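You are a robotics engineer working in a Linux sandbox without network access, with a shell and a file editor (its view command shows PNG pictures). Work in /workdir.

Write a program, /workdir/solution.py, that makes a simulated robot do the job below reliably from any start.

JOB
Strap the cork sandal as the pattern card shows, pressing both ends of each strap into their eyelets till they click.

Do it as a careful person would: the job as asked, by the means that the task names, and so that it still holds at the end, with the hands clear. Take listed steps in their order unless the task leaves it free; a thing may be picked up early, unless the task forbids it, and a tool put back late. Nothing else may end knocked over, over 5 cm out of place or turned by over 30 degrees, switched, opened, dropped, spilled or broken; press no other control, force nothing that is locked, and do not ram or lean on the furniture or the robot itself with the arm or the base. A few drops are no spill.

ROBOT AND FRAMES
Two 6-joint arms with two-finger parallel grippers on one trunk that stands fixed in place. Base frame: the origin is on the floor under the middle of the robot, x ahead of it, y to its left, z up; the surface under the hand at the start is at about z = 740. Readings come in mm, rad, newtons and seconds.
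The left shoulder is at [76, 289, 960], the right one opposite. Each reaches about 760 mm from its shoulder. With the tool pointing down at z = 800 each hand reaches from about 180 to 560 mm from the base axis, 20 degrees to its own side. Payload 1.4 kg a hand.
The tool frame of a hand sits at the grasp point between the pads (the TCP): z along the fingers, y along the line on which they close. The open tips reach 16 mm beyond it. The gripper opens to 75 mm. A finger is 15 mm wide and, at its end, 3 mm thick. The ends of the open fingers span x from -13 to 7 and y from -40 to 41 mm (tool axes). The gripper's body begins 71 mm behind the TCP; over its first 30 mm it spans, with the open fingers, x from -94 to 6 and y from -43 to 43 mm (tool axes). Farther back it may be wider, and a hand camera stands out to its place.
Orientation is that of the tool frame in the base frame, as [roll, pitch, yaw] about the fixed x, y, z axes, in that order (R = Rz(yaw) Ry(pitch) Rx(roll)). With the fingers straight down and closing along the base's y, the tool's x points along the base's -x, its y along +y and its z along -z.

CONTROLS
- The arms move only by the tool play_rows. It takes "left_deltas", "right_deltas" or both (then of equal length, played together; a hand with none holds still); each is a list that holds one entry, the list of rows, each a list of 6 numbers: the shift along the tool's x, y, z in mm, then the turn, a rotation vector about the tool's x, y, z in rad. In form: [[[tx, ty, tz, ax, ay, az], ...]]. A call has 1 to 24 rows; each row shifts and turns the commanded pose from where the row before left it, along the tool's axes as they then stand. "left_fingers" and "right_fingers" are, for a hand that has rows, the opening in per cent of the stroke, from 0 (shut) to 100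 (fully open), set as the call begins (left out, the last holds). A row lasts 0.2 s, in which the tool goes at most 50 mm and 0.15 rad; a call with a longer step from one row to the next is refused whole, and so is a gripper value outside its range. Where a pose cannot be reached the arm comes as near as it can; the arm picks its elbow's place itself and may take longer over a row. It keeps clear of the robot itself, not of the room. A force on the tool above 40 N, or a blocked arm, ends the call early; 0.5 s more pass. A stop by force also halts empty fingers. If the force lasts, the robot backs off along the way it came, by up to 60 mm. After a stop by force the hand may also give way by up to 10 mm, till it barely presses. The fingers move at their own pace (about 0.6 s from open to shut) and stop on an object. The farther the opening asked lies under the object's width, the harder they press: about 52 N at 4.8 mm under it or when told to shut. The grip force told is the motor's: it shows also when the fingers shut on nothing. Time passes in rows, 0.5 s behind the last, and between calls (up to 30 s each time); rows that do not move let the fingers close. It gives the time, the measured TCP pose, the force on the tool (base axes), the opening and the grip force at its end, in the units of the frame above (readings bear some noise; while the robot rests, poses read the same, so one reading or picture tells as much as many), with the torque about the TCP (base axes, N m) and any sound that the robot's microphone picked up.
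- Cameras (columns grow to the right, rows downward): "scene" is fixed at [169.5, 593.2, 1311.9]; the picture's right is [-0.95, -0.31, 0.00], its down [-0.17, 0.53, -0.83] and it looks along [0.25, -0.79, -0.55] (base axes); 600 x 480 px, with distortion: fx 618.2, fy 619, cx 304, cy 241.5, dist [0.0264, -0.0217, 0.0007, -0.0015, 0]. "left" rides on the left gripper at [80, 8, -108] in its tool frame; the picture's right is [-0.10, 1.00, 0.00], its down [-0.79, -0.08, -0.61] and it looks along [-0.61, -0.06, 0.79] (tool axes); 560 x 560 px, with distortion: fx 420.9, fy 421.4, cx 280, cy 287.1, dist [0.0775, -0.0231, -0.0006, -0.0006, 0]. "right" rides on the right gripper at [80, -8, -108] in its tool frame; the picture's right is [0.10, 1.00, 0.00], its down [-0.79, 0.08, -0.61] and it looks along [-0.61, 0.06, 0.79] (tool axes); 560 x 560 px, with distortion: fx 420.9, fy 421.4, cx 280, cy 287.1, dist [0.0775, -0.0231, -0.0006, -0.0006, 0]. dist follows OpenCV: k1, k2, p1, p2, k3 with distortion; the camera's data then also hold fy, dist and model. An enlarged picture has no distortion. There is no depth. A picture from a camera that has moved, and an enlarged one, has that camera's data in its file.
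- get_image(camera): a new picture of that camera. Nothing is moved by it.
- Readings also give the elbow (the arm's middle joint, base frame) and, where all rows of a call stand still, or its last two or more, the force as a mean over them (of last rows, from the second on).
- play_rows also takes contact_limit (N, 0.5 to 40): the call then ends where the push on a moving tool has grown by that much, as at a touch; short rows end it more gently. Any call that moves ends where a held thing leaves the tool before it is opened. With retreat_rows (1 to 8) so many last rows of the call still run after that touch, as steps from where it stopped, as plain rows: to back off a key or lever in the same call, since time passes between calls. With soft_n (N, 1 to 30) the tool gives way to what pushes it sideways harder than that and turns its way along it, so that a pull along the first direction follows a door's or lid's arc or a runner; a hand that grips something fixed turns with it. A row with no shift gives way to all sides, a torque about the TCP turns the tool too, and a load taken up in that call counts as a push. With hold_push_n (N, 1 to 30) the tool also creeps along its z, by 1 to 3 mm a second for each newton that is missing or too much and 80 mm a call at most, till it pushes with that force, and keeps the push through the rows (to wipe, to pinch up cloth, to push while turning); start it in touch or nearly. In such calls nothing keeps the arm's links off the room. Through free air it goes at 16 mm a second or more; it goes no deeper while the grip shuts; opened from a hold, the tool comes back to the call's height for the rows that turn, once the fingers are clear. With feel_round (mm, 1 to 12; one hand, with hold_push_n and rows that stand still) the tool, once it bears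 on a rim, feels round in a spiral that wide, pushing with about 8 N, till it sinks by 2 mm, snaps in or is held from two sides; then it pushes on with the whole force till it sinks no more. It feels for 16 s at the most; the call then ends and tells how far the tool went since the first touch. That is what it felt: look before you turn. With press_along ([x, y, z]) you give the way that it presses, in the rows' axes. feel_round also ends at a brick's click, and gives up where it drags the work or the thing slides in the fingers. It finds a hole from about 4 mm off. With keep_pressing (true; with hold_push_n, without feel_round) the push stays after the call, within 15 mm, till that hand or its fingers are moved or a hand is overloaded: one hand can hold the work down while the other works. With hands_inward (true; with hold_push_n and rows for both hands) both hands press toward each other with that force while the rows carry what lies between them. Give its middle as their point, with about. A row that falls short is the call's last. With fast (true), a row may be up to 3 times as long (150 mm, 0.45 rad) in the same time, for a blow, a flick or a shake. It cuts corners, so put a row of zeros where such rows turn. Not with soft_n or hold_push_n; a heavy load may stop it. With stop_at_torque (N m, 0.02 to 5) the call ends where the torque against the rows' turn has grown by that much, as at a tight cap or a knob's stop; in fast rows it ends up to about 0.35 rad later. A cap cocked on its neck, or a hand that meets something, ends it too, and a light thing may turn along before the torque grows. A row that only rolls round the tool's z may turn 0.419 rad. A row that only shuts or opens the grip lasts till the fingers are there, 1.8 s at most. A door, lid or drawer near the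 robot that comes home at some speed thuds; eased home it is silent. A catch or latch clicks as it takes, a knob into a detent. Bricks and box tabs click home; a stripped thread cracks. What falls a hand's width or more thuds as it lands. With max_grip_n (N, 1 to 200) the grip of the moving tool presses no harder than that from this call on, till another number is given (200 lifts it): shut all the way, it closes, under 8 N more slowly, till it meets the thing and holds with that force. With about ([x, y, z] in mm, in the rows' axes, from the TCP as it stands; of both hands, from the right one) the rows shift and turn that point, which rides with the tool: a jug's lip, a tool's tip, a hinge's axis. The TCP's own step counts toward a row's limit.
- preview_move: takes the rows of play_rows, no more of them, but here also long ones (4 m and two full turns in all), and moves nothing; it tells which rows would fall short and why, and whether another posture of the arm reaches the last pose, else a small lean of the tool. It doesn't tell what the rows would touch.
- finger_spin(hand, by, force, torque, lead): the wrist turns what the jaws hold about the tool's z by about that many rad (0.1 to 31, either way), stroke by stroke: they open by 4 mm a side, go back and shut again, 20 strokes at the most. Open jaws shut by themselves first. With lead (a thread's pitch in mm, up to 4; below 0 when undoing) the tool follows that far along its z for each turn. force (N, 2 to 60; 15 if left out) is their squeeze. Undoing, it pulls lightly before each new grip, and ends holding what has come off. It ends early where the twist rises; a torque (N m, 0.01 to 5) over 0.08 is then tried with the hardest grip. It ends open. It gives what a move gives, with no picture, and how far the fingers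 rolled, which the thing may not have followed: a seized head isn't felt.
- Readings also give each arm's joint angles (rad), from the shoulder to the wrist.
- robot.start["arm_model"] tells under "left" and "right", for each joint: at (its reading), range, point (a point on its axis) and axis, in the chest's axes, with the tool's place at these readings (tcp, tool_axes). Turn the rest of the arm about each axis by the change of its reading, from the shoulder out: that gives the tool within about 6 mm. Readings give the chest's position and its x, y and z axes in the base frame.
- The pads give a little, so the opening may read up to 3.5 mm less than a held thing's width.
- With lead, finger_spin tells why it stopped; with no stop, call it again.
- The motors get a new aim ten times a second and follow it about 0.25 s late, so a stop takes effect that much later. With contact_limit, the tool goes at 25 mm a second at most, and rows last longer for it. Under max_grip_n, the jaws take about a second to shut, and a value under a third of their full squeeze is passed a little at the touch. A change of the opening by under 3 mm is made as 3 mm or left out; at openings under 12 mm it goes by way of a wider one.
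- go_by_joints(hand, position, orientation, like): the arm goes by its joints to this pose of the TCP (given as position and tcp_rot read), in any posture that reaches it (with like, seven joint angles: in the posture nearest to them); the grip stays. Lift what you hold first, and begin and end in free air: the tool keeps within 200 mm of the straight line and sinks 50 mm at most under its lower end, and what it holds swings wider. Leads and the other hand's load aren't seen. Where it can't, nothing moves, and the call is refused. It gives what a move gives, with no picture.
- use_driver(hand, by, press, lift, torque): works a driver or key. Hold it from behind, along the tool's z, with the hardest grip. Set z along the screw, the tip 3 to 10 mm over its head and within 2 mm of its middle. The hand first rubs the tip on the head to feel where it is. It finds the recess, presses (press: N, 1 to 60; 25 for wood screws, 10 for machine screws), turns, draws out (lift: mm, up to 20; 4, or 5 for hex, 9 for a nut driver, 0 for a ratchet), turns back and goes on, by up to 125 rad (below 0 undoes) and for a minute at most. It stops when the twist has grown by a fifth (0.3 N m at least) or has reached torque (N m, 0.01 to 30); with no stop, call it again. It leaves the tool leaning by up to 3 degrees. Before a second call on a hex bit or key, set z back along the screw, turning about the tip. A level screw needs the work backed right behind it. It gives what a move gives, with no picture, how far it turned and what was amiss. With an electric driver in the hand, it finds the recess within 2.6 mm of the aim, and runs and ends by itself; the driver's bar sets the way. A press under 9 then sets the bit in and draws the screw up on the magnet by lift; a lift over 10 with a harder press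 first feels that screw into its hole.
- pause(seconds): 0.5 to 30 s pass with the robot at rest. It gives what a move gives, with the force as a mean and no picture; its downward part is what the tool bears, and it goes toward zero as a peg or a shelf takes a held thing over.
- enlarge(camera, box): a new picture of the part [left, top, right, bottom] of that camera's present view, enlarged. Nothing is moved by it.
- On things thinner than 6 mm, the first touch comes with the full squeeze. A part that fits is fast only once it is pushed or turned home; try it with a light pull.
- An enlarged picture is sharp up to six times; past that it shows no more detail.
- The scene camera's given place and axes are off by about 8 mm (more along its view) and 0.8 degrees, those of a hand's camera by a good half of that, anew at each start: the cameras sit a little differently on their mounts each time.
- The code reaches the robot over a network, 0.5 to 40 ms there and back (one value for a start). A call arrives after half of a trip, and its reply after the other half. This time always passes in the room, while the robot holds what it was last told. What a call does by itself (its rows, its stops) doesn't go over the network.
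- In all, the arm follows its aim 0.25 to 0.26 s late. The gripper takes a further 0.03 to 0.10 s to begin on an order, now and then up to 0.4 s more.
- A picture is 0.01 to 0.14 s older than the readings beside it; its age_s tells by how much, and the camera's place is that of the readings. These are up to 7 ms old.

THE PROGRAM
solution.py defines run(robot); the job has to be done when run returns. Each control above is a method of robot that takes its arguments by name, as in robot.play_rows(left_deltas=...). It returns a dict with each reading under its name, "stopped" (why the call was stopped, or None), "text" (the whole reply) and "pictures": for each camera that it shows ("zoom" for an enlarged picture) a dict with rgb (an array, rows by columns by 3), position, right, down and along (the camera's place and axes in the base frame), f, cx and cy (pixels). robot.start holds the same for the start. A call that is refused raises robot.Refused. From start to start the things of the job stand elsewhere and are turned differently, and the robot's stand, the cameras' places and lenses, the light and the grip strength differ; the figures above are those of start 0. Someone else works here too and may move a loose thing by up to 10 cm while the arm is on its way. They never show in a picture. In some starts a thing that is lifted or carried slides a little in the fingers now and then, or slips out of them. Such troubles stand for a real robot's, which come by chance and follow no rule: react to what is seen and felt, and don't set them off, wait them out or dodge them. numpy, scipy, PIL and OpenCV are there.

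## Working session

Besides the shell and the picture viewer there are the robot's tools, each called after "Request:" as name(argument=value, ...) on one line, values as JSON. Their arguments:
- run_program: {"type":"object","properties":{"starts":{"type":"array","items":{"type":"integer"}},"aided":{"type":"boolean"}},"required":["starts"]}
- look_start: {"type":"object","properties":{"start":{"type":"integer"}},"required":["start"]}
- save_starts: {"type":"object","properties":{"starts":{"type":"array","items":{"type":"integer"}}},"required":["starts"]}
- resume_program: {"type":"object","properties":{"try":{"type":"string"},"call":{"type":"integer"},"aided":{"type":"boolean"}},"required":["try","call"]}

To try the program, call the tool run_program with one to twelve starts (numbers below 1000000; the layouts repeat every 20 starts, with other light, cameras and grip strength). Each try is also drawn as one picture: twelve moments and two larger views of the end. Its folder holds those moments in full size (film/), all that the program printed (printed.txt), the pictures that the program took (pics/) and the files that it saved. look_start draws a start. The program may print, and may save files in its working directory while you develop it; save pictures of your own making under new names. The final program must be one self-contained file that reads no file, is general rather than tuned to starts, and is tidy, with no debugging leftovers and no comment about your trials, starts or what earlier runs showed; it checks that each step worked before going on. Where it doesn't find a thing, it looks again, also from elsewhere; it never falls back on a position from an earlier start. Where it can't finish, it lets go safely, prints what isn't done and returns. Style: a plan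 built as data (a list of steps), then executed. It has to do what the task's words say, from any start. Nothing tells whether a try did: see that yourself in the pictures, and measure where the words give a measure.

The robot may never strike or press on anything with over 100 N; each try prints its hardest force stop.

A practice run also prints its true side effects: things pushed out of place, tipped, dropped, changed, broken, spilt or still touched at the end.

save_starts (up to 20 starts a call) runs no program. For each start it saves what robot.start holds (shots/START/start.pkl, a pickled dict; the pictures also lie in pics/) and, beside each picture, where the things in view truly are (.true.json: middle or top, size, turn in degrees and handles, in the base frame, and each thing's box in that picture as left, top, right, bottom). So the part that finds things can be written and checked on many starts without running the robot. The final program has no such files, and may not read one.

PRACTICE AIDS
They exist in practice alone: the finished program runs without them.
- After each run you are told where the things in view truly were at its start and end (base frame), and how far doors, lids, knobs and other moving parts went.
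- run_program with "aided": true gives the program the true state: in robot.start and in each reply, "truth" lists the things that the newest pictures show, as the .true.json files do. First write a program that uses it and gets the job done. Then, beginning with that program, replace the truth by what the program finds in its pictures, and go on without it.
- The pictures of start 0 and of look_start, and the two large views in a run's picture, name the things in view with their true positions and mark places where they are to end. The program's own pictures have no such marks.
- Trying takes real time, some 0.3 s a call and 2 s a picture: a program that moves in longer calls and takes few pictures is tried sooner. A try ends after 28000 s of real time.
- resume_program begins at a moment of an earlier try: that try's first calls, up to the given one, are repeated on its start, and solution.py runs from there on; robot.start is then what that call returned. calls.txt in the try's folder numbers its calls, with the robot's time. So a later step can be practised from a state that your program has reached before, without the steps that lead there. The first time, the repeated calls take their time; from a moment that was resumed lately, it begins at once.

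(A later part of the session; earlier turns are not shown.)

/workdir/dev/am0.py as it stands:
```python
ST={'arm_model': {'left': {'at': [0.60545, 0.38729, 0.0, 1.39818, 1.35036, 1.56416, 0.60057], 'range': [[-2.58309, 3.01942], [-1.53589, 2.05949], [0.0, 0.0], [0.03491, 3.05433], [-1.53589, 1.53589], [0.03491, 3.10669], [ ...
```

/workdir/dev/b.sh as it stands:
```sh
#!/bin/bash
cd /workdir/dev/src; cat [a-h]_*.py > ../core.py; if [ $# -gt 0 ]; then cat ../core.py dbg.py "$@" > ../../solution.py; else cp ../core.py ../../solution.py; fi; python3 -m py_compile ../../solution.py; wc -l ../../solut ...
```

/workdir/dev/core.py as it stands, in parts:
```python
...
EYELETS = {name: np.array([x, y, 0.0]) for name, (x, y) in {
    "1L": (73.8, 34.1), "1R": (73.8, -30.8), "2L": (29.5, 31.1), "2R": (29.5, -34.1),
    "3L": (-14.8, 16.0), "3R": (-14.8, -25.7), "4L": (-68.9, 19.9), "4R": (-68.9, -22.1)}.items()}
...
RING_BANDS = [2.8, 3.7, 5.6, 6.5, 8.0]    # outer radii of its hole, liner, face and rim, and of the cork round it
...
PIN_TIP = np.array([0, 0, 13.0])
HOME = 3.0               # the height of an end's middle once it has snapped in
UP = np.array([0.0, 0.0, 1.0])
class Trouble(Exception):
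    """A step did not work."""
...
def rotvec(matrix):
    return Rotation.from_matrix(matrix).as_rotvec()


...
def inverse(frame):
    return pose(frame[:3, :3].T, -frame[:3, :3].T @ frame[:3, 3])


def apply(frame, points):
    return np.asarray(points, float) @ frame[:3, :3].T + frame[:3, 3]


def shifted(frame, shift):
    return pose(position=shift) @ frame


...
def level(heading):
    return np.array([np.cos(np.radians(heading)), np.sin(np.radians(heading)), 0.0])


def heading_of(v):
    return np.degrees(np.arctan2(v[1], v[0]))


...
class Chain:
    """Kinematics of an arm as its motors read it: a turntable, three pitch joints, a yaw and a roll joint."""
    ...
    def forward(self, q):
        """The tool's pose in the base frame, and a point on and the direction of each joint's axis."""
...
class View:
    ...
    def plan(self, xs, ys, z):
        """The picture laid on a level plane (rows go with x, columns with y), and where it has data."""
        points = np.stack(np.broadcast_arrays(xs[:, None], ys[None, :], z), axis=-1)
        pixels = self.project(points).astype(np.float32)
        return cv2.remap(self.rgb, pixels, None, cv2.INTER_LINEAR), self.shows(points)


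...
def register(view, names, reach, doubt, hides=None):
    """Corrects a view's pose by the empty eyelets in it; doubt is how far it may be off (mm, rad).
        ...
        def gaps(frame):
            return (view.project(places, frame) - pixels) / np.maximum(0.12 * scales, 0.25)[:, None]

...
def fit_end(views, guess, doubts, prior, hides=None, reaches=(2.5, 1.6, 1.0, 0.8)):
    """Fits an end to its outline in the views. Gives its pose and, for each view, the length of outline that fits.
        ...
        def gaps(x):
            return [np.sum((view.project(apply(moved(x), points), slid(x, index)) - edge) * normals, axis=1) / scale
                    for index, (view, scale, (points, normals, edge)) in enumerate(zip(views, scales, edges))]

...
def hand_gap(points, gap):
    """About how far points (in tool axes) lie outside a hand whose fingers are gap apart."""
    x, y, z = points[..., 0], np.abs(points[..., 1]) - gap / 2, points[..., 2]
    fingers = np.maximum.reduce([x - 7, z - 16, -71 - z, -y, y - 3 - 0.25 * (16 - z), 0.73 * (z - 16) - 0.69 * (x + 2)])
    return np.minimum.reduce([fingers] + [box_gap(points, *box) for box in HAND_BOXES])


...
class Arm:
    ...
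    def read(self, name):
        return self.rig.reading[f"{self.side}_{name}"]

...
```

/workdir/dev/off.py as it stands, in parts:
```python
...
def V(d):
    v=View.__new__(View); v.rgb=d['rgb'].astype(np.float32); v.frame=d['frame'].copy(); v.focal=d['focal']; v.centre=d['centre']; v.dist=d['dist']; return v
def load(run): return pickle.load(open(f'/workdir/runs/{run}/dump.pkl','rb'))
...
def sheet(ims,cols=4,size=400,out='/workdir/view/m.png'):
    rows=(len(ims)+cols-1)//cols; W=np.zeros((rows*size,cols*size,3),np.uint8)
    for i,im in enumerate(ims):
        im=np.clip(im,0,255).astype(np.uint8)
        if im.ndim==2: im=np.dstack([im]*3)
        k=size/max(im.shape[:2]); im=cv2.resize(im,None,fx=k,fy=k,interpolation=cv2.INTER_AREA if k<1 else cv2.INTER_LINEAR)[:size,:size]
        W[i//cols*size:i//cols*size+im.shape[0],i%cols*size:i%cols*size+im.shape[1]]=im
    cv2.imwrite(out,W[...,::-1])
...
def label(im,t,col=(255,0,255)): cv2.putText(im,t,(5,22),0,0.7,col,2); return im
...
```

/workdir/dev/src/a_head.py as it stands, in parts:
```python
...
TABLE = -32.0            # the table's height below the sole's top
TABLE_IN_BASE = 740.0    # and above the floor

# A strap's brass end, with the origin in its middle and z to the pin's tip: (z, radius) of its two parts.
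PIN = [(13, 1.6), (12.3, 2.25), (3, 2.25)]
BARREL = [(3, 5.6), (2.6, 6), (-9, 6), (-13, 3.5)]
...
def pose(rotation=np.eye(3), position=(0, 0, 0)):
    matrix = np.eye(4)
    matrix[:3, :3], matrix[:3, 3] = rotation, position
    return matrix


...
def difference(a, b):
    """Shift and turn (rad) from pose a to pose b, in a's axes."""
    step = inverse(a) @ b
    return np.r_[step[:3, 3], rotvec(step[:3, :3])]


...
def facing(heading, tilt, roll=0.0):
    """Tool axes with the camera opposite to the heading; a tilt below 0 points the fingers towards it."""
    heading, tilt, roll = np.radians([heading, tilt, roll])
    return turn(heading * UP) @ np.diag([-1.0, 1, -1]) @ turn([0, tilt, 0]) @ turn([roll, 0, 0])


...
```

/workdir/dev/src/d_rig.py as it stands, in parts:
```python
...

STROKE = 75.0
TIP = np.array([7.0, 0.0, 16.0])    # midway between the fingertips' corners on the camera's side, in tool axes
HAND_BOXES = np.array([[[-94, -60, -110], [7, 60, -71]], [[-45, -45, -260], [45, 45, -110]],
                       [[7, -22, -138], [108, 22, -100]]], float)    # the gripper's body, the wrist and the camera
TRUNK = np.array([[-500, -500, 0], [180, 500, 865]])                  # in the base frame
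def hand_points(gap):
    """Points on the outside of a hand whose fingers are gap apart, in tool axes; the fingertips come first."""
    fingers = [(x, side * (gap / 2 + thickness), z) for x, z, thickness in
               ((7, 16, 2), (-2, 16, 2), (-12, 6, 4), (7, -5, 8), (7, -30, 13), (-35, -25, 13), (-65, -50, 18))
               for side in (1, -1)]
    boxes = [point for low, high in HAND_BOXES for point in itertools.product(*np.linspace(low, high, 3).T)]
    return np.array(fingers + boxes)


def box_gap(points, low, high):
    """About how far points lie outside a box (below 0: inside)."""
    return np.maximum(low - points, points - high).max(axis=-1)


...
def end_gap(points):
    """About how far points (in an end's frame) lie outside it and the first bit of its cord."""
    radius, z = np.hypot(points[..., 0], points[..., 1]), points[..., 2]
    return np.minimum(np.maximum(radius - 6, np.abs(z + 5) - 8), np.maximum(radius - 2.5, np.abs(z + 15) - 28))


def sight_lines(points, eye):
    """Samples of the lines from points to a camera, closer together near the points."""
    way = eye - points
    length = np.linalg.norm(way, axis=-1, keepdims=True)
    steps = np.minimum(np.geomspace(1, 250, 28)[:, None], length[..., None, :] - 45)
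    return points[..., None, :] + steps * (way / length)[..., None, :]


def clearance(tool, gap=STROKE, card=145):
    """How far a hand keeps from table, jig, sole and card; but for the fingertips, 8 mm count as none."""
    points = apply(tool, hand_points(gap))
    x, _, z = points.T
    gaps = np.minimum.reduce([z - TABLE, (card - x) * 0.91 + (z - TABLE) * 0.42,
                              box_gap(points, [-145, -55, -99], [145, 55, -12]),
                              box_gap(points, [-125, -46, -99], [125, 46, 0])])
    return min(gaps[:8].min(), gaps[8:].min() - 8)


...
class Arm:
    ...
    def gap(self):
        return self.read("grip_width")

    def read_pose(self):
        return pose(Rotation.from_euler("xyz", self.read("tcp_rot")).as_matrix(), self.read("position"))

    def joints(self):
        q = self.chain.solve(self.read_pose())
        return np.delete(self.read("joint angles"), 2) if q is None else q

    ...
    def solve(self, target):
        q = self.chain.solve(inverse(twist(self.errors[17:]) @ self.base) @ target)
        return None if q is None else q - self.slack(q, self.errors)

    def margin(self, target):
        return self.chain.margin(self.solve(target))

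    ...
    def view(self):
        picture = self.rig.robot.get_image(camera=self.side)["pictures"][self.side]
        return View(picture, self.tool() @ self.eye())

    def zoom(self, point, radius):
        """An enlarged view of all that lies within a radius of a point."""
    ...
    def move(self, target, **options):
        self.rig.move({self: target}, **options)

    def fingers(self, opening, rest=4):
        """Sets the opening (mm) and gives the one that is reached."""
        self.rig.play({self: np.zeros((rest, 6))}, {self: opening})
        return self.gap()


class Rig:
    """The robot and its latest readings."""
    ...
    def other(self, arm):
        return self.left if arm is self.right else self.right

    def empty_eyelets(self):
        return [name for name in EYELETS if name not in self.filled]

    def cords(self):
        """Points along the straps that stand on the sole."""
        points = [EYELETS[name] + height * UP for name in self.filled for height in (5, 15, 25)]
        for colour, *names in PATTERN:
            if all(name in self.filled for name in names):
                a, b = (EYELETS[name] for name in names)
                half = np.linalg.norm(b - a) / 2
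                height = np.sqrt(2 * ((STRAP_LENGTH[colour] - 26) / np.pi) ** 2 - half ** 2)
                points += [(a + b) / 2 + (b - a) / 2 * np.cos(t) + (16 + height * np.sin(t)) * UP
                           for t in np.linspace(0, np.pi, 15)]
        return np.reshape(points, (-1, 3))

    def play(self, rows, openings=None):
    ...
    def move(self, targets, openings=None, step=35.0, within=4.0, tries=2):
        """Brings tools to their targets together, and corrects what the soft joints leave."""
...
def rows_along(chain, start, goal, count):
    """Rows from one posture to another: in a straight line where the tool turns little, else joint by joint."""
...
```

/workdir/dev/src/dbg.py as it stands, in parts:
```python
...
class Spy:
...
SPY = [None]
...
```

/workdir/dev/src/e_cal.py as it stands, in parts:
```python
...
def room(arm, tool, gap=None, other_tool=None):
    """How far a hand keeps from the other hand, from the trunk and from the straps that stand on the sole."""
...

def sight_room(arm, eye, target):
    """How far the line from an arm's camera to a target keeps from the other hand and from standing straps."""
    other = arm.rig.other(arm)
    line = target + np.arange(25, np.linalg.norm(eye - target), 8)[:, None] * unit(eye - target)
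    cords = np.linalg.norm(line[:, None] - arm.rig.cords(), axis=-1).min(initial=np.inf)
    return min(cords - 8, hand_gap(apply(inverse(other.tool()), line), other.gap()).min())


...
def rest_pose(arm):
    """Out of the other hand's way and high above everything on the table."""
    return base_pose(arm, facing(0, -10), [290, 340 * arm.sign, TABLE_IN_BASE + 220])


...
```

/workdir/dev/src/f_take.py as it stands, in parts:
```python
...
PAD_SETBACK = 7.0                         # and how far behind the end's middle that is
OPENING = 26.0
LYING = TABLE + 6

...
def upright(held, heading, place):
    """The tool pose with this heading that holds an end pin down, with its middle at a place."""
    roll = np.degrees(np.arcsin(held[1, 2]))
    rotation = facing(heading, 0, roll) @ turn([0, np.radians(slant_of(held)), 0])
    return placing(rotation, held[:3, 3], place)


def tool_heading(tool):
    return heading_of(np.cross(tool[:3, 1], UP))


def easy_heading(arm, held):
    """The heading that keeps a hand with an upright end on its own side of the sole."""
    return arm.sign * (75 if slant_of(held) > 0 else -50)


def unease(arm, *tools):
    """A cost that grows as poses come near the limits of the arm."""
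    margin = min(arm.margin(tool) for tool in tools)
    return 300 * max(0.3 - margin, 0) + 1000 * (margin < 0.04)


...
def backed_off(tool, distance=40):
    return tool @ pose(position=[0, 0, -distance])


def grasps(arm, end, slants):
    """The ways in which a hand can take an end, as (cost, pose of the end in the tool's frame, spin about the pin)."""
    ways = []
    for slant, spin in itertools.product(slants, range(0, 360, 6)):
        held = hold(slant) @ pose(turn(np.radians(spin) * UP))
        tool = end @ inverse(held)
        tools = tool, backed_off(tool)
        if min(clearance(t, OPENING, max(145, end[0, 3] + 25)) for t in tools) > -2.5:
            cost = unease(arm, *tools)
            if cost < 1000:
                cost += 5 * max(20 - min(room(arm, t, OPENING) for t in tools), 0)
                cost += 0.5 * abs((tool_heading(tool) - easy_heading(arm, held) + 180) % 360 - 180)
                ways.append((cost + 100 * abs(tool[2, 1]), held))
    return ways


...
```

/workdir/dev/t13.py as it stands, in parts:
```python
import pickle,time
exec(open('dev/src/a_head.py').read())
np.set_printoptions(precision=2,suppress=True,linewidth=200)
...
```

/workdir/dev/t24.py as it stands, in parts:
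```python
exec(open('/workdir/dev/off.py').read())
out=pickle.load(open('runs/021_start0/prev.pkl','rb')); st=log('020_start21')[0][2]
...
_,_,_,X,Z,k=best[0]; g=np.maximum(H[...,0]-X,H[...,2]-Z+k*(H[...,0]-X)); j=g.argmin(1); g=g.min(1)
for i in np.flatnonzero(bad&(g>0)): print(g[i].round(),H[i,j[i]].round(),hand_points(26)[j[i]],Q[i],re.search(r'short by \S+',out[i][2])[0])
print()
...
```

```bash
cd /workdir; ls runs/022_start9/film runs/022_start9/pics | tr '\n' ' '; python3 - <<'E'
exec(open('dev/off.py').read())
ims=[cv2.imread(f)[...,::-1] for f in sorted(glob.glob('runs/022_start9/pics/*.png'))[-4:]+sorted(glob.glob('runs/022_start9/film/*'))[-2:]]
sheet(ims,3,520)
E
```

```text
runs/022_start9/film: 00_0s.png 01_6s.png 02_19s.png 03_25s.png 04_36s.png 05_41s.png 06_56s.png 07_61s.png 08_73s.png 09_79s.png 10_96s.png 11_99s.png  runs/022_start9/pics: 000_left.json 000_left.png 000_right.json 000_right.png 000_scene.json 000_scene.png 004_left.json 004_left.png 007_left.json 007_left.png 009_left.json 009_left.png 012_left.json 012_left.png 015_left.json 015_left.png 017_left.json 017_left.png 020_left.json 020_left.png 022_left.json 022_left.png 025_zoom.json 025_zoom.png 027_zoom.json 027_zoom.png 031_right.json 031_right.png 034_right.json 034_right.png 036_right.json 036_right.png 039_right.json 039_right.png 041_right.json 041_right.png 044_right.json 044_right.png 046_right.json 046_right.png 048_right.json 048_right.png 051_right.json 051_right.png 053_right.json 053_right.png 056_zoom.json 056_zoom.png 058_zoom.json 058_zoom.png 062_right.json 062_right.png 066_right.json 066_right.png 070_zoom.json 070_zoom.png 073_zoom.json 073_zoom.png 
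```

View /workdir/view/m.png

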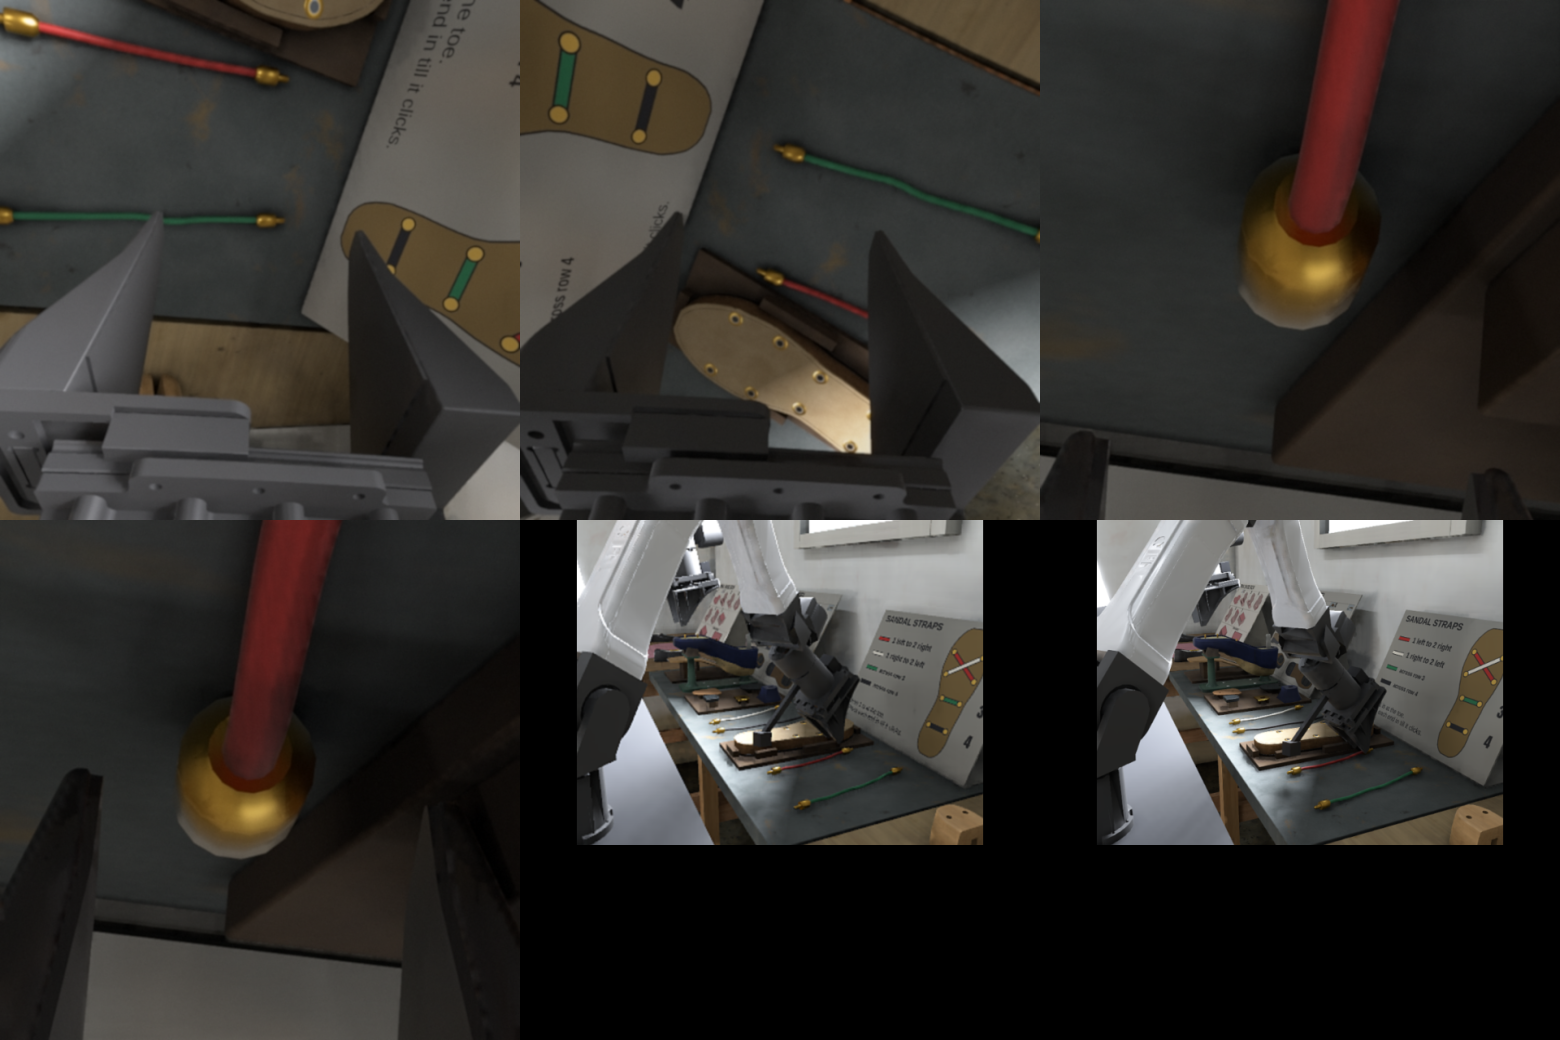

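```bash
cd /workdir; cat > dev/t28.py <<'E'
exec(open('dev/off.py').read())
exec(open('dev/am0.py').read())
C=Chain(ST,'left'); T,P,A=C.forward(C.rest); print(apply(inverse(T),P), A@T[:3,:3], apply(inverse(T),C.wrist))
D=load('022_start0'); vs=[V(d['out']) for d in D if d['name']=='sight_sole']
ims=[]
vs.sort(key=lambda v:v.frame[2,2])
for v in vs[:4]:
  for z in (-24,-10):
    xs=np.arange(170,-170,-0.5); ys=np.arange(85,-85,-0.5); im,k=v.plan(xs,ys,z); im=np.clip(im*1.5,0,255).astype(np.uint8)
    for y in range(-80,81,10): cv2.line(im,(int((85-y)*2),0),(int((85-y)*2),680),(0,255,255) if y%50 else (255,0,255),1) if abs(y)>=40 else 0
    for x in range(-150,151,50): cv2.line(im,(0,int((170-x)*2)),(340,int((170-x)*2)),(0,255,0),1)
    ims.append(label(im,'%d %s'%(z,v.frame[:3,3].round())))
cv2.imwrite('view/m.png',np.vstack([np.hstack(ims[:4]),np.hstack(ims[4:])])[...,::-1])
E
python3 dev/t28.py
```

```text
[[ 263.39  212.25   49.31]
 [ 246.89  200.58    8.53]
 [ 164.39  142.05 -235.3 ]
 [ -43.71   -0.48 -240.26]
 [ -76.56  -22.37 -166.34]
 [ -43.92   -0.02 -130.96]] [[ 0.    0.01  1.  ]
 [-0.57  0.82 -0.01]
 [-0.57  0.82 -0.01]
 [-0.57  0.82 -0.01]
 [-0.82 -0.57 -0.  ]
 [ 0.   -0.   -1.  ]] [ -43.91   -0.02 -166.34]
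```

View /workdir/view/m.png

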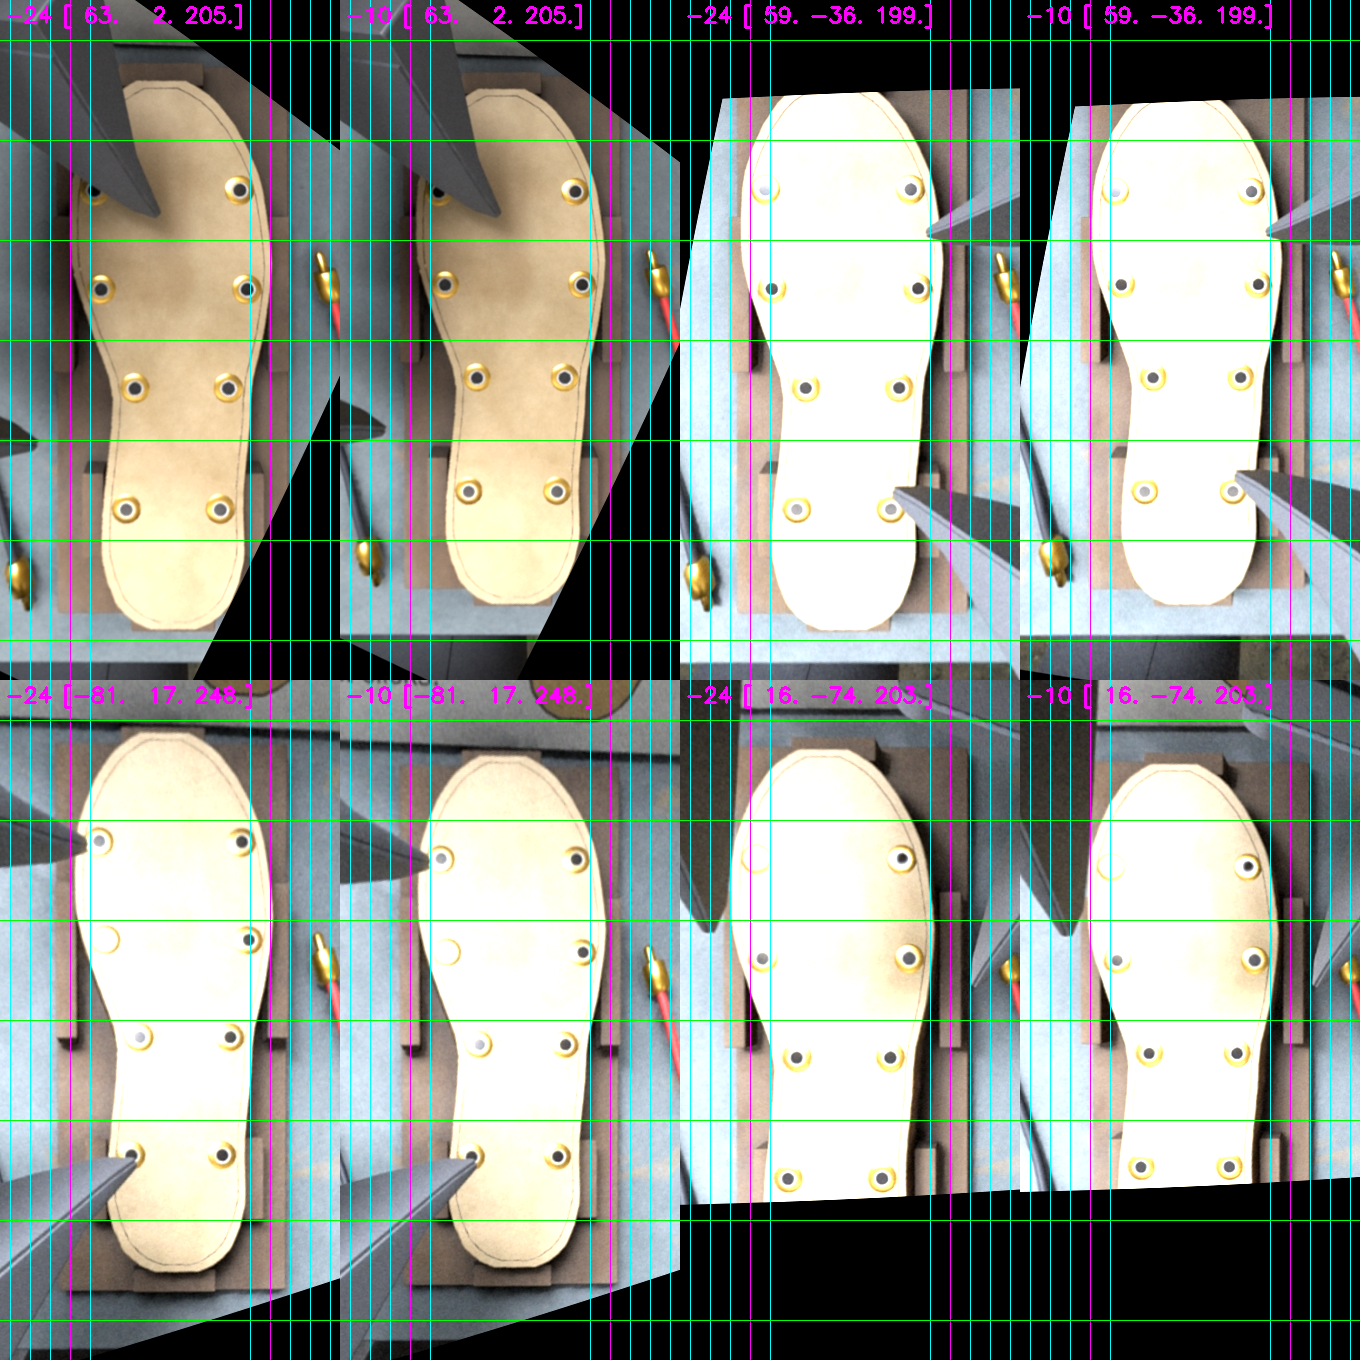

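```bash
cd /workdir; python3 - <<'E'
p='dev/src/d_rig.py'; s=open(p).read()
s=s.replace("[[-45, -45, -260], [45, 45, -110]]","[[-100, -55, -280], [12, 55, -110]]")
s=s.replace('''((7, 16, 2), (-2, 16, 2), (-12, 6, 4), (7, -5, 8), (7, -30, 13), (-35, -25, 13), (-65, -50, 18))''','''((7, 16, 3), (-2, 16, 3), (-12, 6, 5), (7, 5, 5), (7, -6, 8), (7, -17, 10),
                (7, -30, 13), (-35, -25, 13), (-65, -50, 18))''')
s=s.replace('''    gaps = np.minimum.reduce([z - TABLE, (card - x) * 0.91 + (z - TABLE) * 0.42,
                              box_gap(points, [-145, -55, -99], [145, 55, -12]),
                              box_gap(points, [-125, -46, -99], [125, 46, 0])])
    return min(gaps[:8].min(), gaps[8:].min() - 8)''','''    gaps = np.minimum.reduce([z - TABLE + 2, (card - x) * 0.91 + (z - TABLE) * 0.42]
                             + [box_gap(points, *box) for box in JIG])
    return min(gaps[:12].min(), gaps[12:].min() - 8)''')
open(p,'w').write(s)
p='dev/src/a_head.py'; s=open(p).read()
s=s.replace('''TABLE_IN_BASE = 740.0    # and above the floor
''','''TABLE_IN_BASE = 740.0    # and above the floor
JIG = np.array([[[-138, -59, -99], [138, 59, -23]], [[-14, -57, -99], [62, 57, -9]],
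                [[-134, -46, -99], [134, 46, 0]]])    # boxes round its board, its side blocks and the sole
''')
open(p,'w').write(s)
E
cat > dev/src/x3.py <<'E'
def run(robot):
    robot = SPY[0] = Spy(robot); rig = Rig(robot)
    try:
        rig.move({a: pose(facing(0,-10),[290,340*a.sign,960]) for a in rig.arms},tries=1)
        rng=np.random.default_rng(0); out=[]; arm=rig.left
        for hd,tl in ((-70,45),(50,-40),(-85,45)):
          rig.left.move(pose(facing(0,-10),[330,300,960]),tries=1)
          rig.right.move(pose(facing(hd,tl),[380,-60,880]),tries=1); rig.right.fingers(11); rig.left.fingers(26)
          rig.left.move(pose(facing(-50,-10),[340,130,900]),tries=1)
          n=0
          while n<300:
            T=pose(facing(rng.uniform(-110,0 if tl>0 else 110),rng.uniform(-50,10 if tl>0 else 50),rng.uniform(-20,20)),np.r_[380,-60,880]+[rng.uniform(-90,90),rng.uniform(20,140),rng.uniform(-100,70)])
            q=arm.chain.solve(T)
            if arm.chain.margin(q)<0.03: continue
            r=room(arm,T)
            if not -35<r<45 or box_gap(apply(T,hand_points(26)),*TRUNK).min()<30: continue
            o=robot.r.preview_move(left_deltas=[[difference(arm.read_pose(),T).tolist()]])
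            out.append((T,rig.right.read_pose(),o['text'])); n+=1
        pickle.dump(out,open('prev.pkl','wb'))
    except Exception: traceback.print_exc()
E
dev/b.sh x3.py; python3 dev/t24.py | head -20
```

```text
1134 ../../solution.py
Counter({'every row is in reach': 746, "left hand would fall short: row # (row #: the arm would meet the robot's body; short by # mm and # rad; no clear posture": 152, "left hand would fall short: row # (row #: the arm would meet the robot's body; short by # mm and # rad; another posture ": 1, 'left hand would fall short: row # (row #: the arm would meet the other arm; short by # mm and # rad; no clear posture re': 1})
[(np.int64(102), np.int64(11), np.int64(69), 175, 860, 0), (np.int64(104), np.int64(7), np.int64(83), 180, 860, 0), (np.int64(106), np.int64(14), np.int64(64), 180, 850, 0), (np.int64(107), np.int64(12), np.int64(71), 185, 840, 0.3), (np.int64(109), np.int64(17), np.int64(58), 180, 840, 0.3), (np.int64(112), np.int64(17), np.int64(61), 185, 840, 0), (np.int64(113), np.int64(16), np.int64(65), 170, 870, 0), (np.int64(115), np.int64(11), np.int64(82), 170, 880, 0), (np.int64(115), np.int64(22), np.int64(49), 170, 860, 0), (np.int64(115), np.int64(22), np.int64(49), 180, 840, 0)]
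7.0 [182. 134. 838.] [  7.  26. -30.] [0.76 0.02 2.53 0.55 1.7  1.72] short by 12.0
6.0 [ 181. -161.  865.] [-35. -26. -25.] [ 1.29  0.54  1.83  0.18  1.63 -0.37] short by 25.0
14.0 [189.  65. 845.] [  7. -26. -30.] [ 0.97  0.18  2.31  0.36  1.4  -0.4 ] short by 6.0
0.0 [175. 272. 857.] [  7. -26. -30.] [-0.11 -0.47  2.79  0.79  0.91 -1.76] short by 21.0
0.0 [172. 246. 860.] [  7.  60. -71.] [0.07 0.4  2.48 0.61 0.97 0.74] short by 8.0
15.0 [190. 102. 845.] [  7. -26. -30.] [ 0.96  0.16  2.33  0.48  1.51 -0.47] short by 7.0
5.0 [180. 119. 856.] [ 7. 16. 16.] [ 0.88 -0.43  2.61  0.72  1.73  2.02] short by 10.0
80.0 [122. 257. 940.] [ 108.   22. -100.] [ 0.62 -0.89  2.61  0.56  1.32  0.03] short by 14.0
18.0 [178. 146. 878.] [  7. -16.  16.] [ 0.89 -0.56  2.58  0.71  1.72  0.36] short by 17.0
9.0 [184. 100. 864.] [  7. -23. -17.] [ 1.13  0.43  1.95  1.02  1.83 -0.18] short by 4.0
1.0 [176.  -3. 840.] [ 7. 16. 16.] [0.76 0.57 1.89 0.94 1.01 1.53] short by 6.0

-28.0 [ 140. -157.  832.] [-100.  -55. -195.] [ 1.24  1.27  0.97  1.5   2.35 -0.53]
-25.0 [150. -29. 817.] [ 108.  -22. -138.] [1.09 0.74 1.78 0.14 1.89 0.44]
```

Request:
run_program(starts=[9])

```text
start 9: the program ran to its end; ended at 46 s after 916 calls; force stops 0; side effects: none; picture: runs/023_start9/film.png
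truly, at the start (base frame, mm): red strap middle [425.0, -52.0, 744.0]; red strap end middle [346.0, -63.0, 746.0], turned -82.0 degrees; red strap end middle [503.0, -41.0, 746.0], turned -82.0 degrees; white strap middle [408.0, 228.0, 744.0]; white strap end middle [322.0, 208.0, 746.0], turned -77.0 degrees; white strap end middle [494.0, 248.0, 746.0], turned -77.0 degrees; green strap middle [437.0, -161.0, 744.0]; green strap end middle [340.0, -177.0, 746.0], turned -80.0 degrees; green strap end middle [533.0, -144.0, 746.0], turned -80.0 degrees; black strap middle [426.0, 159.0, 743.0]; black strap end middle [315.0, 153.0, 746.0], turned -87.0 degrees; black strap end middle [536.0, 165.0, 746.0], turned -87.0 degrees; heel tip middle [346.0, 314.0, 762.0], turned 180.0 degrees; heel plate middle [424.0, 314.0, 759.0], turned 180.0 degrees; cork sandal sole middle [435.0, 31.0, 760.0], turned 0.0 degrees; cork filler middle [357.0, 402.0, 759.0], turned -180.0 degrees
truly, at the end (base frame, mm): red strap middle [425.0, -52.0, 744.0]; red strap end middle [346.0, -63.0, 746.0], turned -82.0 degrees; red strap end middle [503.0, -41.0, 746.0], turned -82.0 degrees; white strap middle [408.0, 228.0, 744.0]; white strap end middle [322.0, 208.0, 746.0], turned -77.0 degrees; white strap end middle [494.0, 248.0, 746.0], turned -77.0 degrees; green strap middle [437.0, -161.0, 744.0]; green strap end middle [340.0, -177.0, 746.0], turned -80.0 degrees; green strap end middle [533.0, -144.0, 746.0], turned -80.0 degrees; black strap middle [426.0, 159.0, 743.0]; black strap end middle [315.0, 153.0, 746.0], turned -87.0 degrees; black strap end middle [536.0, 165.0, 746.0], turned -87.0 degrees; cork sandal sole middle [435.0, 31.0, 760.0], turned 0.0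 degrees; heel tip middle [346.0, 314.0, 762.0], turned 180.0 degrees; heel plate middle [424.0, 314.0, 759.0], turned 180.0 degrees; block heel middle [499.0, 314.0, 764.0], turned 180.0 degrees
```

```bash
cd /workdir; cat > dev/t29.py <<'E'
exec(open('/workdir/dev/off.py').read())
import re,collections
out=pickle.load(open('runs/023_start9/prev.pkl','rb'))
print(collections.Counter(re.sub(r'[-\d.]+','#',t)[:150] for _,_,t in out))
def rm(T,O):
    a=hand_gap(apply(inverse(T)@O,hand_points(11)),26); b=hand_gap(apply(inverse(O)@T,hand_points(26)),11)
    return min(a.min(),b.min()),(('other',hand_points(11)[a.argmin()],apply(inverse(T)@O,hand_points(11))[a.argmin()].round()) if a.min()<b.min() else ('own',hand_points(26)[b.argmin()],apply(inverse(O)@T,hand_points(26))[b.argmin()].round()))
R=np.array([rm(T,O)[0] for T,O,_ in out]); bad=np.array(['no clear' in t for _,_,t in out])
for k in range(3):
  m=np.arange(900)//300==k
  print([(lo,int((bad&m&(R>=lo)&(R<lo+10)).sum()),int((m&(R>=lo)&(R<lo+10)).sum())) for lo in range(-35,45,10)])
for i in np.flatnonzero(bad&(R>12)): print(i//300,R[i].round(),rm(*out[i][:2])[1],re.search(r'short by \S+',out[i][2])[0])
E
python3 dev/t29.py
```

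```text
Counter({'every row is in reach': 797, 'left hand would fall short: row # (row #: the arm would meet the other arm; short by # mm and # rad; no clear posture reaches the last pose from here;': 97, 'left hand would fall short: row # (row #: the arm would meet the other arm; short by # mm and # rad; another posture of the arm reaches the last pose)': 6})
[(-35, 4, 8), (-25, 8, 29), (-15, 7, 41), (-5, 4, 57), (5, 1, 54), (15, 0, 29), (25, 0, 47), (35, 0, 29)]
[(-35, 21, 23), (-25, 23, 69), (-15, 5, 49), (-5, 2, 47), (5, 0, 33), (15, 0, 31), (25, 0, 30), (35, 0, 18)]
[(-35, 5, 10), (-25, 5, 27), (-15, 7, 36), (-5, 3, 50), (5, 2, 50), (15, 0, 46), (25, 0, 39), (35, 0, 39)]
```

```bash
cd /workdir; cat > dev/src/g_press.py <<'E'


# ------------------------------------------------------------------------------------- pressing an end in

STIFFNESS = np.array([300, 260, 200, 12, 12, 12.0])    # of the joints, in N m for each rad


def over(arm, heading, name, height, shift=(0, 0, 0)):
    """The tool pose that holds the pin upright with its tip at a height over an eyelet."""
    return upright(arm.held, heading, EYELETS[name] + shift + (height + PIN_TIP[2]) * UP)


def stance(arm, name):
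    """The heading with which a hand best presses its end into an eyelet."""
    def cost(heading):
        home = over(arm, heading, name, HOME - PIN_TIP[2])
        tools = home, shifted(home, 25 * UP), backed_off(home)
        return (unease(arm, *tools) + crowding(arm, tools, rest_pose(arm.rig.other(arm)))
                + 0.5 * abs(heading - easy_heading(arm, arm.held)))

    return min(range(-120, 121, 3), key=cost)


def escort_pose(arm, name, lead):
    """Where a hand keeps its end while the other presses from the pose lead: near, and with the eyelet in sight."""
    eyelet, ways = EYELETS[name], []
    for veer, bearing, distance, height in itertools.product(range(-45, 46, 9), range(-40, 41, 10), (85, 100), (50, 70)):
        place = eyelet - distance * level(tool_heading(lead) + bearing) + height * UP
        tool = upright(arm.held, easy_heading(arm, arm.held) + veer, place)
        eye = tool @ arm.eye()
        ray = apply(inverse(eye), eyelet)
        if np.abs(ray[:2]).max() < 0.45 * ray[2] and arm.margin(tool) > 0.05:
            lines = np.vstack([np.linspace(eyelet + z * UP, eye[:3, 3], 40)[6:32] for z in (0, 25)])
            sight = min(hand_gap(apply(inverse(tool), lines), arm.gap()).min(), cord_gap(arm.rig, lines),
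                        end_gap(apply(inverse(tool @ arm.held), lines)).min())
            aside = abs((heading_of(eyelet - eye[:3, 3]) - tool_heading(lead) + 90) % 180 - 90)
            ways.append((unease(arm, tool) + crowding(arm, [tool], lead) + 5 * max(18 - sight, 0)
                         + max(45 - aside, 0) + abs(bearing) / 3, tool))
    if not ways:
        raise Trouble(f"the {arm.side} hand has no place beside eyelet {name}")
    return min(ways, key=lambda way: way[0])[1]


def sight_end(arm, name, doubt):
    """Measures where a held end truly is, against the eyelets that show beside it in the pictures of both hands."""
    rig, guess = arm.rig, arm.tool() @ arm.held
    middle = (guess[:3, 3] + EYELETS[name]) / 2
    views = [arm.zoom(middle, 55), rig.other(arm).zoom(middle, 30)]
    end, lengths, counts = measure_end(views, guess, arm.tool(), arm.gap(), rig.empty_eyelets(), doubt)
    arm.held = inverse(arm.tool()) @ end
    return end


def measure_end(views, guess, tool, gap, names, doubt):
    def behind_fingers(view, points):
        return hand_gap(apply(inverse(tool), sight_lines(points, view.frame[:3, 3])), gap).min(axis=-1) < 1

    def covered(view, points):
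        lines = apply(inverse(guess), sight_lines(points, view.frame[:3, 3]))
        return behind_fingers(view, points) | (end_gap(lines).min(axis=-1) < 1)

    def unclear(view, points):
        eye = view.frame[:3, 3]
        ground = eye + (points - eye) * (eye[2] / (eye[2] - points[:, 2:]))
        rings = np.linalg.norm(ground[:, None] - np.array(list(EYELETS.values())), axis=-1).min(axis=1)
        return behind_fingers(view, points) | (rings < RING_BANDS[3] + 1) | (points[:, 2] < 1)

    def prior(end):
        return np.r_[(end[:3, 3] - guess[:3, 3]) / doubt, (end[:3, 2] - guess[:3, 2]) / 0.03]

    counts = [register(view, names, 5, (2, 0.008), covered)[0] for view in views]
    end, lengths = fit_end(views, guess, [0.15 if count else 1.5 for count in counts], prior, unclear,
                           reaches=(doubt + 1, 2, 1.2, 0.8))
    return end, lengths, counts


def steer(arm, target, within):
    """Brings the pin's tip to where it is in the target pose, as closely as the sticking joints allow."""
    tip = apply(arm.held, PIN_TIP)
    for _ in range(5):
        arm.move(target, step=8, tries=1)
        if np.linalg.norm((apply(arm.tool(), tip) - apply(target, tip)) * [1, 1, 0.4]) < within:
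            return


def press(arm, limit):
    """Pushes straight down with a growing force until something snaps, and lets the force off again."""
    rig, snaps = arm.rig, arm.rig.snaps
    axes, command, force = arm.read_pose()[:3, :3], arm.joints(), np.array(arm.read("force"))
    for push in np.r_[np.arange(4, limit, 1.5), [limit] * 3]:
        lack = push * UP - force
        step = np.r_[-0.4 * lack[:2], -np.clip(0.6 * lack[2], 0, 3), 0, 0, 0]
        righting = np.r_[0, 0, 0, 0.5 * rotvec(axes @ arm.read_pose()[:3, :3].T)]
        jacobian = arm.chain.jacobian(arm.joints())
        goal = command + jacobian.T @ step / STIFFNESS + np.linalg.solve(jacobian, righting)
        rig.play({arm: np.vstack([rows_along(arm.chain, command, goal, 1), np.zeros((3, 6))])})
        command, force = goal, np.array(arm.read("mean force"))
        if rig.snaps > snaps:
            break
    for share in (0.5, 1):
        goal = command + share * (arm.joints() - command)
        rig.play({arm: rows_along(arm.chain, command, goal, 3)})
        command = goal
    return rig.snaps > snaps
E
python3 - <<'E'
p='/workdir/dev/src/e_cal.py'; s=open(p).read()
s=s.replace('''    cords = np.linalg.norm(line[:, None] - arm.rig.cords(), axis=-1).min(initial=np.inf)
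    return min(cords - 8, hand_gap''','''    return min(cord_gap(arm.rig, line), hand_gap''')
s=s.replace('''def sight_room''','''def crowding(arm, tools, other_tool=None):
    """A cost that grows as the poses of a hand come near anything else."""
    least = min(room(arm, tool, OPENING, other_tool) for tool in tools)
    return 4 * max(20 - least, 0) + 10 * max(5 - least, 0)


def cord_gap(rig, points):
    """How far points keep from the straps on the sole, as these stand or are about to."""
    return np.linalg.norm(points[:, None] - rig.cords(any), axis=-1).min(initial=np.inf) - 5


def sight_room''')
open(p,'w').write(s)
p='/workdir/dev/src/d_rig.py'; s=open(p).read()
s=s.replace('''    def cords(self):
        """Points along the straps that stand on the sole."""''','''    def cords(self, rule=all):
        """Points on the ends that stand on the sole, and along the arch of each strap with all (or any) of them in."""''')
s=s.replace("if all(name in self.filled for name in names):","if rule(name in self.filled for name in names):")
s=s.replace("STROKE = 75.0\n","STROKE = 75.0\nOPENING = 22.0                      # of the fingers round a barrel\n")
open(p,'w').write(s)
p='/workdir/dev/src/f_take.py'; s=open(p).read()
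s=s.replace("OPENING = 26.0\n","")
s=s.replace('''        if min(clearance(t, OPENING, max(145, end[0, 3] + 25)) for t in tools) > -2.5:
            cost = unease(arm, *tools)
            if cost < 1000:
                cost += 5 * max(20 - min(room(arm, t, OPENING) for t in tools), 0)
''','''        clear = min(clearance(t, OPENING, max(145, end[0, 3] + 25)) for t in tools)
        if clear > -1:
            cost = unease(arm, *tools)
            if cost < 1000:
                cost += crowding(arm, tools) + 10 * max(2 - clear, 0)
''')
open(p,'w').write(s)
E
dev/b.sh; python3 - <<'E'
import pickle
L=pickle.load(open('/workdir/dev/lay.pkl','rb')); print(type(L)); print(L[0] if not isinstance(L,dict) else list(L.items())[0])
E
```

```text
1193 ../../solution.py
<class 'dict'>
(0, [{'name': 'red strap', 'centre': [291.0, -170.0, 744.0], 'corners': [[228.0, -189.0, 746.0], [228.0, -189.0, 746.0], [354.0, -151.0, 746.0], [354.0, -151.0, 746.0]], 'top_z': 746.0}, {'name': 'red strap end', 'centre': [215.0, -192.0, 746.0], 'size': [12.0, 12.0, 26.0], 'yaw': -73.0, 'tilt': 90, 'foot_top_z': [739.0, 753.0]}, {'name': 'red strap end', 'centre': [366.0, -147.0, 746.0], 'size': [12.0, 12.0, 26.0], 'yaw': -73.0, 'tilt': 90, 'foot_top_z': [739.0, 753.0], 'box': [-10, 190, 10, 219]}, {'name': 'white strap', 'centre': [290.0, 94.0, 744.0], 'corners': [[216.0, 105.0, 746.0], [365.0, 84.0, 746.0], [365.0, 84.0, 746.0], [216.0, 105.0, 746.0]], 'top_z': 746.0, 'box': [263, -2, 274, 163]}, {'name': 'white strap end', 'centre': [203.0, 106.0, 746.0], 'size': [12.0, 12.0, 26.0], 'yaw': -98.0, 'tilt': 90, 'foot_top_z': [739.0, 753.0]}, {'name': 'white strap end', 'centre': [378.0, 82.0, 746.0], 'size': [12.0, 12.0, 26.0], 'yaw': -98.0, 'tilt': 90, 'foot_top_z': [739.0, 753.0], 'box': [264, 160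, 279, 193]}, {'name': 'green strap', 'centre': [424.0, -238.0, 744.0], 'corners': [[339.0, -235.0, 746.0], [509.0, -240.0, 746.0], [509.0, -240.0, 746.0], [339.0, -235.0, 746.0]], 'top_z': 746.0}, {'name': 'green strap end', 'centre': [326.0, -235.0, 746.0], 'size': [12.0, 12.0, 26.0], 'yaw': -92.0, 'tilt': 90, 'foot_top_z': [739.0, 753.0]}, {'name': 'green strap end', 'centre': [522.0, -240.0, 746.0], 'size': [12.0, 12.0, 26.0], 'yaw': -92.0, 'tilt': 90, 'foot_top_z': [739.0, 753.0], 'box': [-10, 340, 0, 361]}, {'name': 'black strap', 'centre': [317.0, 39.0, 743.0], 'corners': [[224.0, 10.0, 746.0], [224.0, 10.0, 746.0], [410.0, 68.0, 746.0], [410.0, 68.0, 746.0]], 'top_z': 746.0, 'box': [134, -4, 265, 217]}, {'name': 'black strap end', 'centre': [211.0, 6.0, 746.0], 'size': [12.0, 12.0, 26.0], 'yaw': -73.0, 'tilt': 90, 'foot_top_z': [739.0, 753.0]}, {'name': 'black strap end', 'centre': [422.0, 72.0, 746.0], 'size': [12.0, 12.0, 26.0], 'yaw': -73.0, 'tilt': 90, 'foot_top_z': [739.0, 753.0], 'box': [258, 212, 277, 239]}, {'name': 'heel plate', 'centre': [324.0, 214.0, 759.0], 'size': [35.0, 36.0, 3.0], 'yaw': 180.0, 'tilt': 0, 'foot_top_z': [758.0, 761.0], 'box': [421, 44, 478, 109]}, {'name': 'heel tip', 'centre': [246.0, 214.0, 762.0], 'size': [35.0, 35.0, 20.0], 'yaw': 180.0, 'tilt': 0, 'foot_top_z': [752.0, 772.0]}, {'name': 'block heel', 'centre': [399.0, 214.0, 764.0], 'size': [56.0, 56.0, 32.0], 'yaw': 180.0, 'tilt': 0, 'foot_top_z': [748.0, 780.0], 'box': [399, 136, 474, 215]}, {'name': 'cork sandal sole', 'centre': [335.0, -69.0, 760.0], 'size': [246.0, 90.0, 24.0], 'yaw': 0.0, 'tilt': 0, 'foot_top_z': [748.0, 772.0], 'box': [-15, -9, 161, 298]}])
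```

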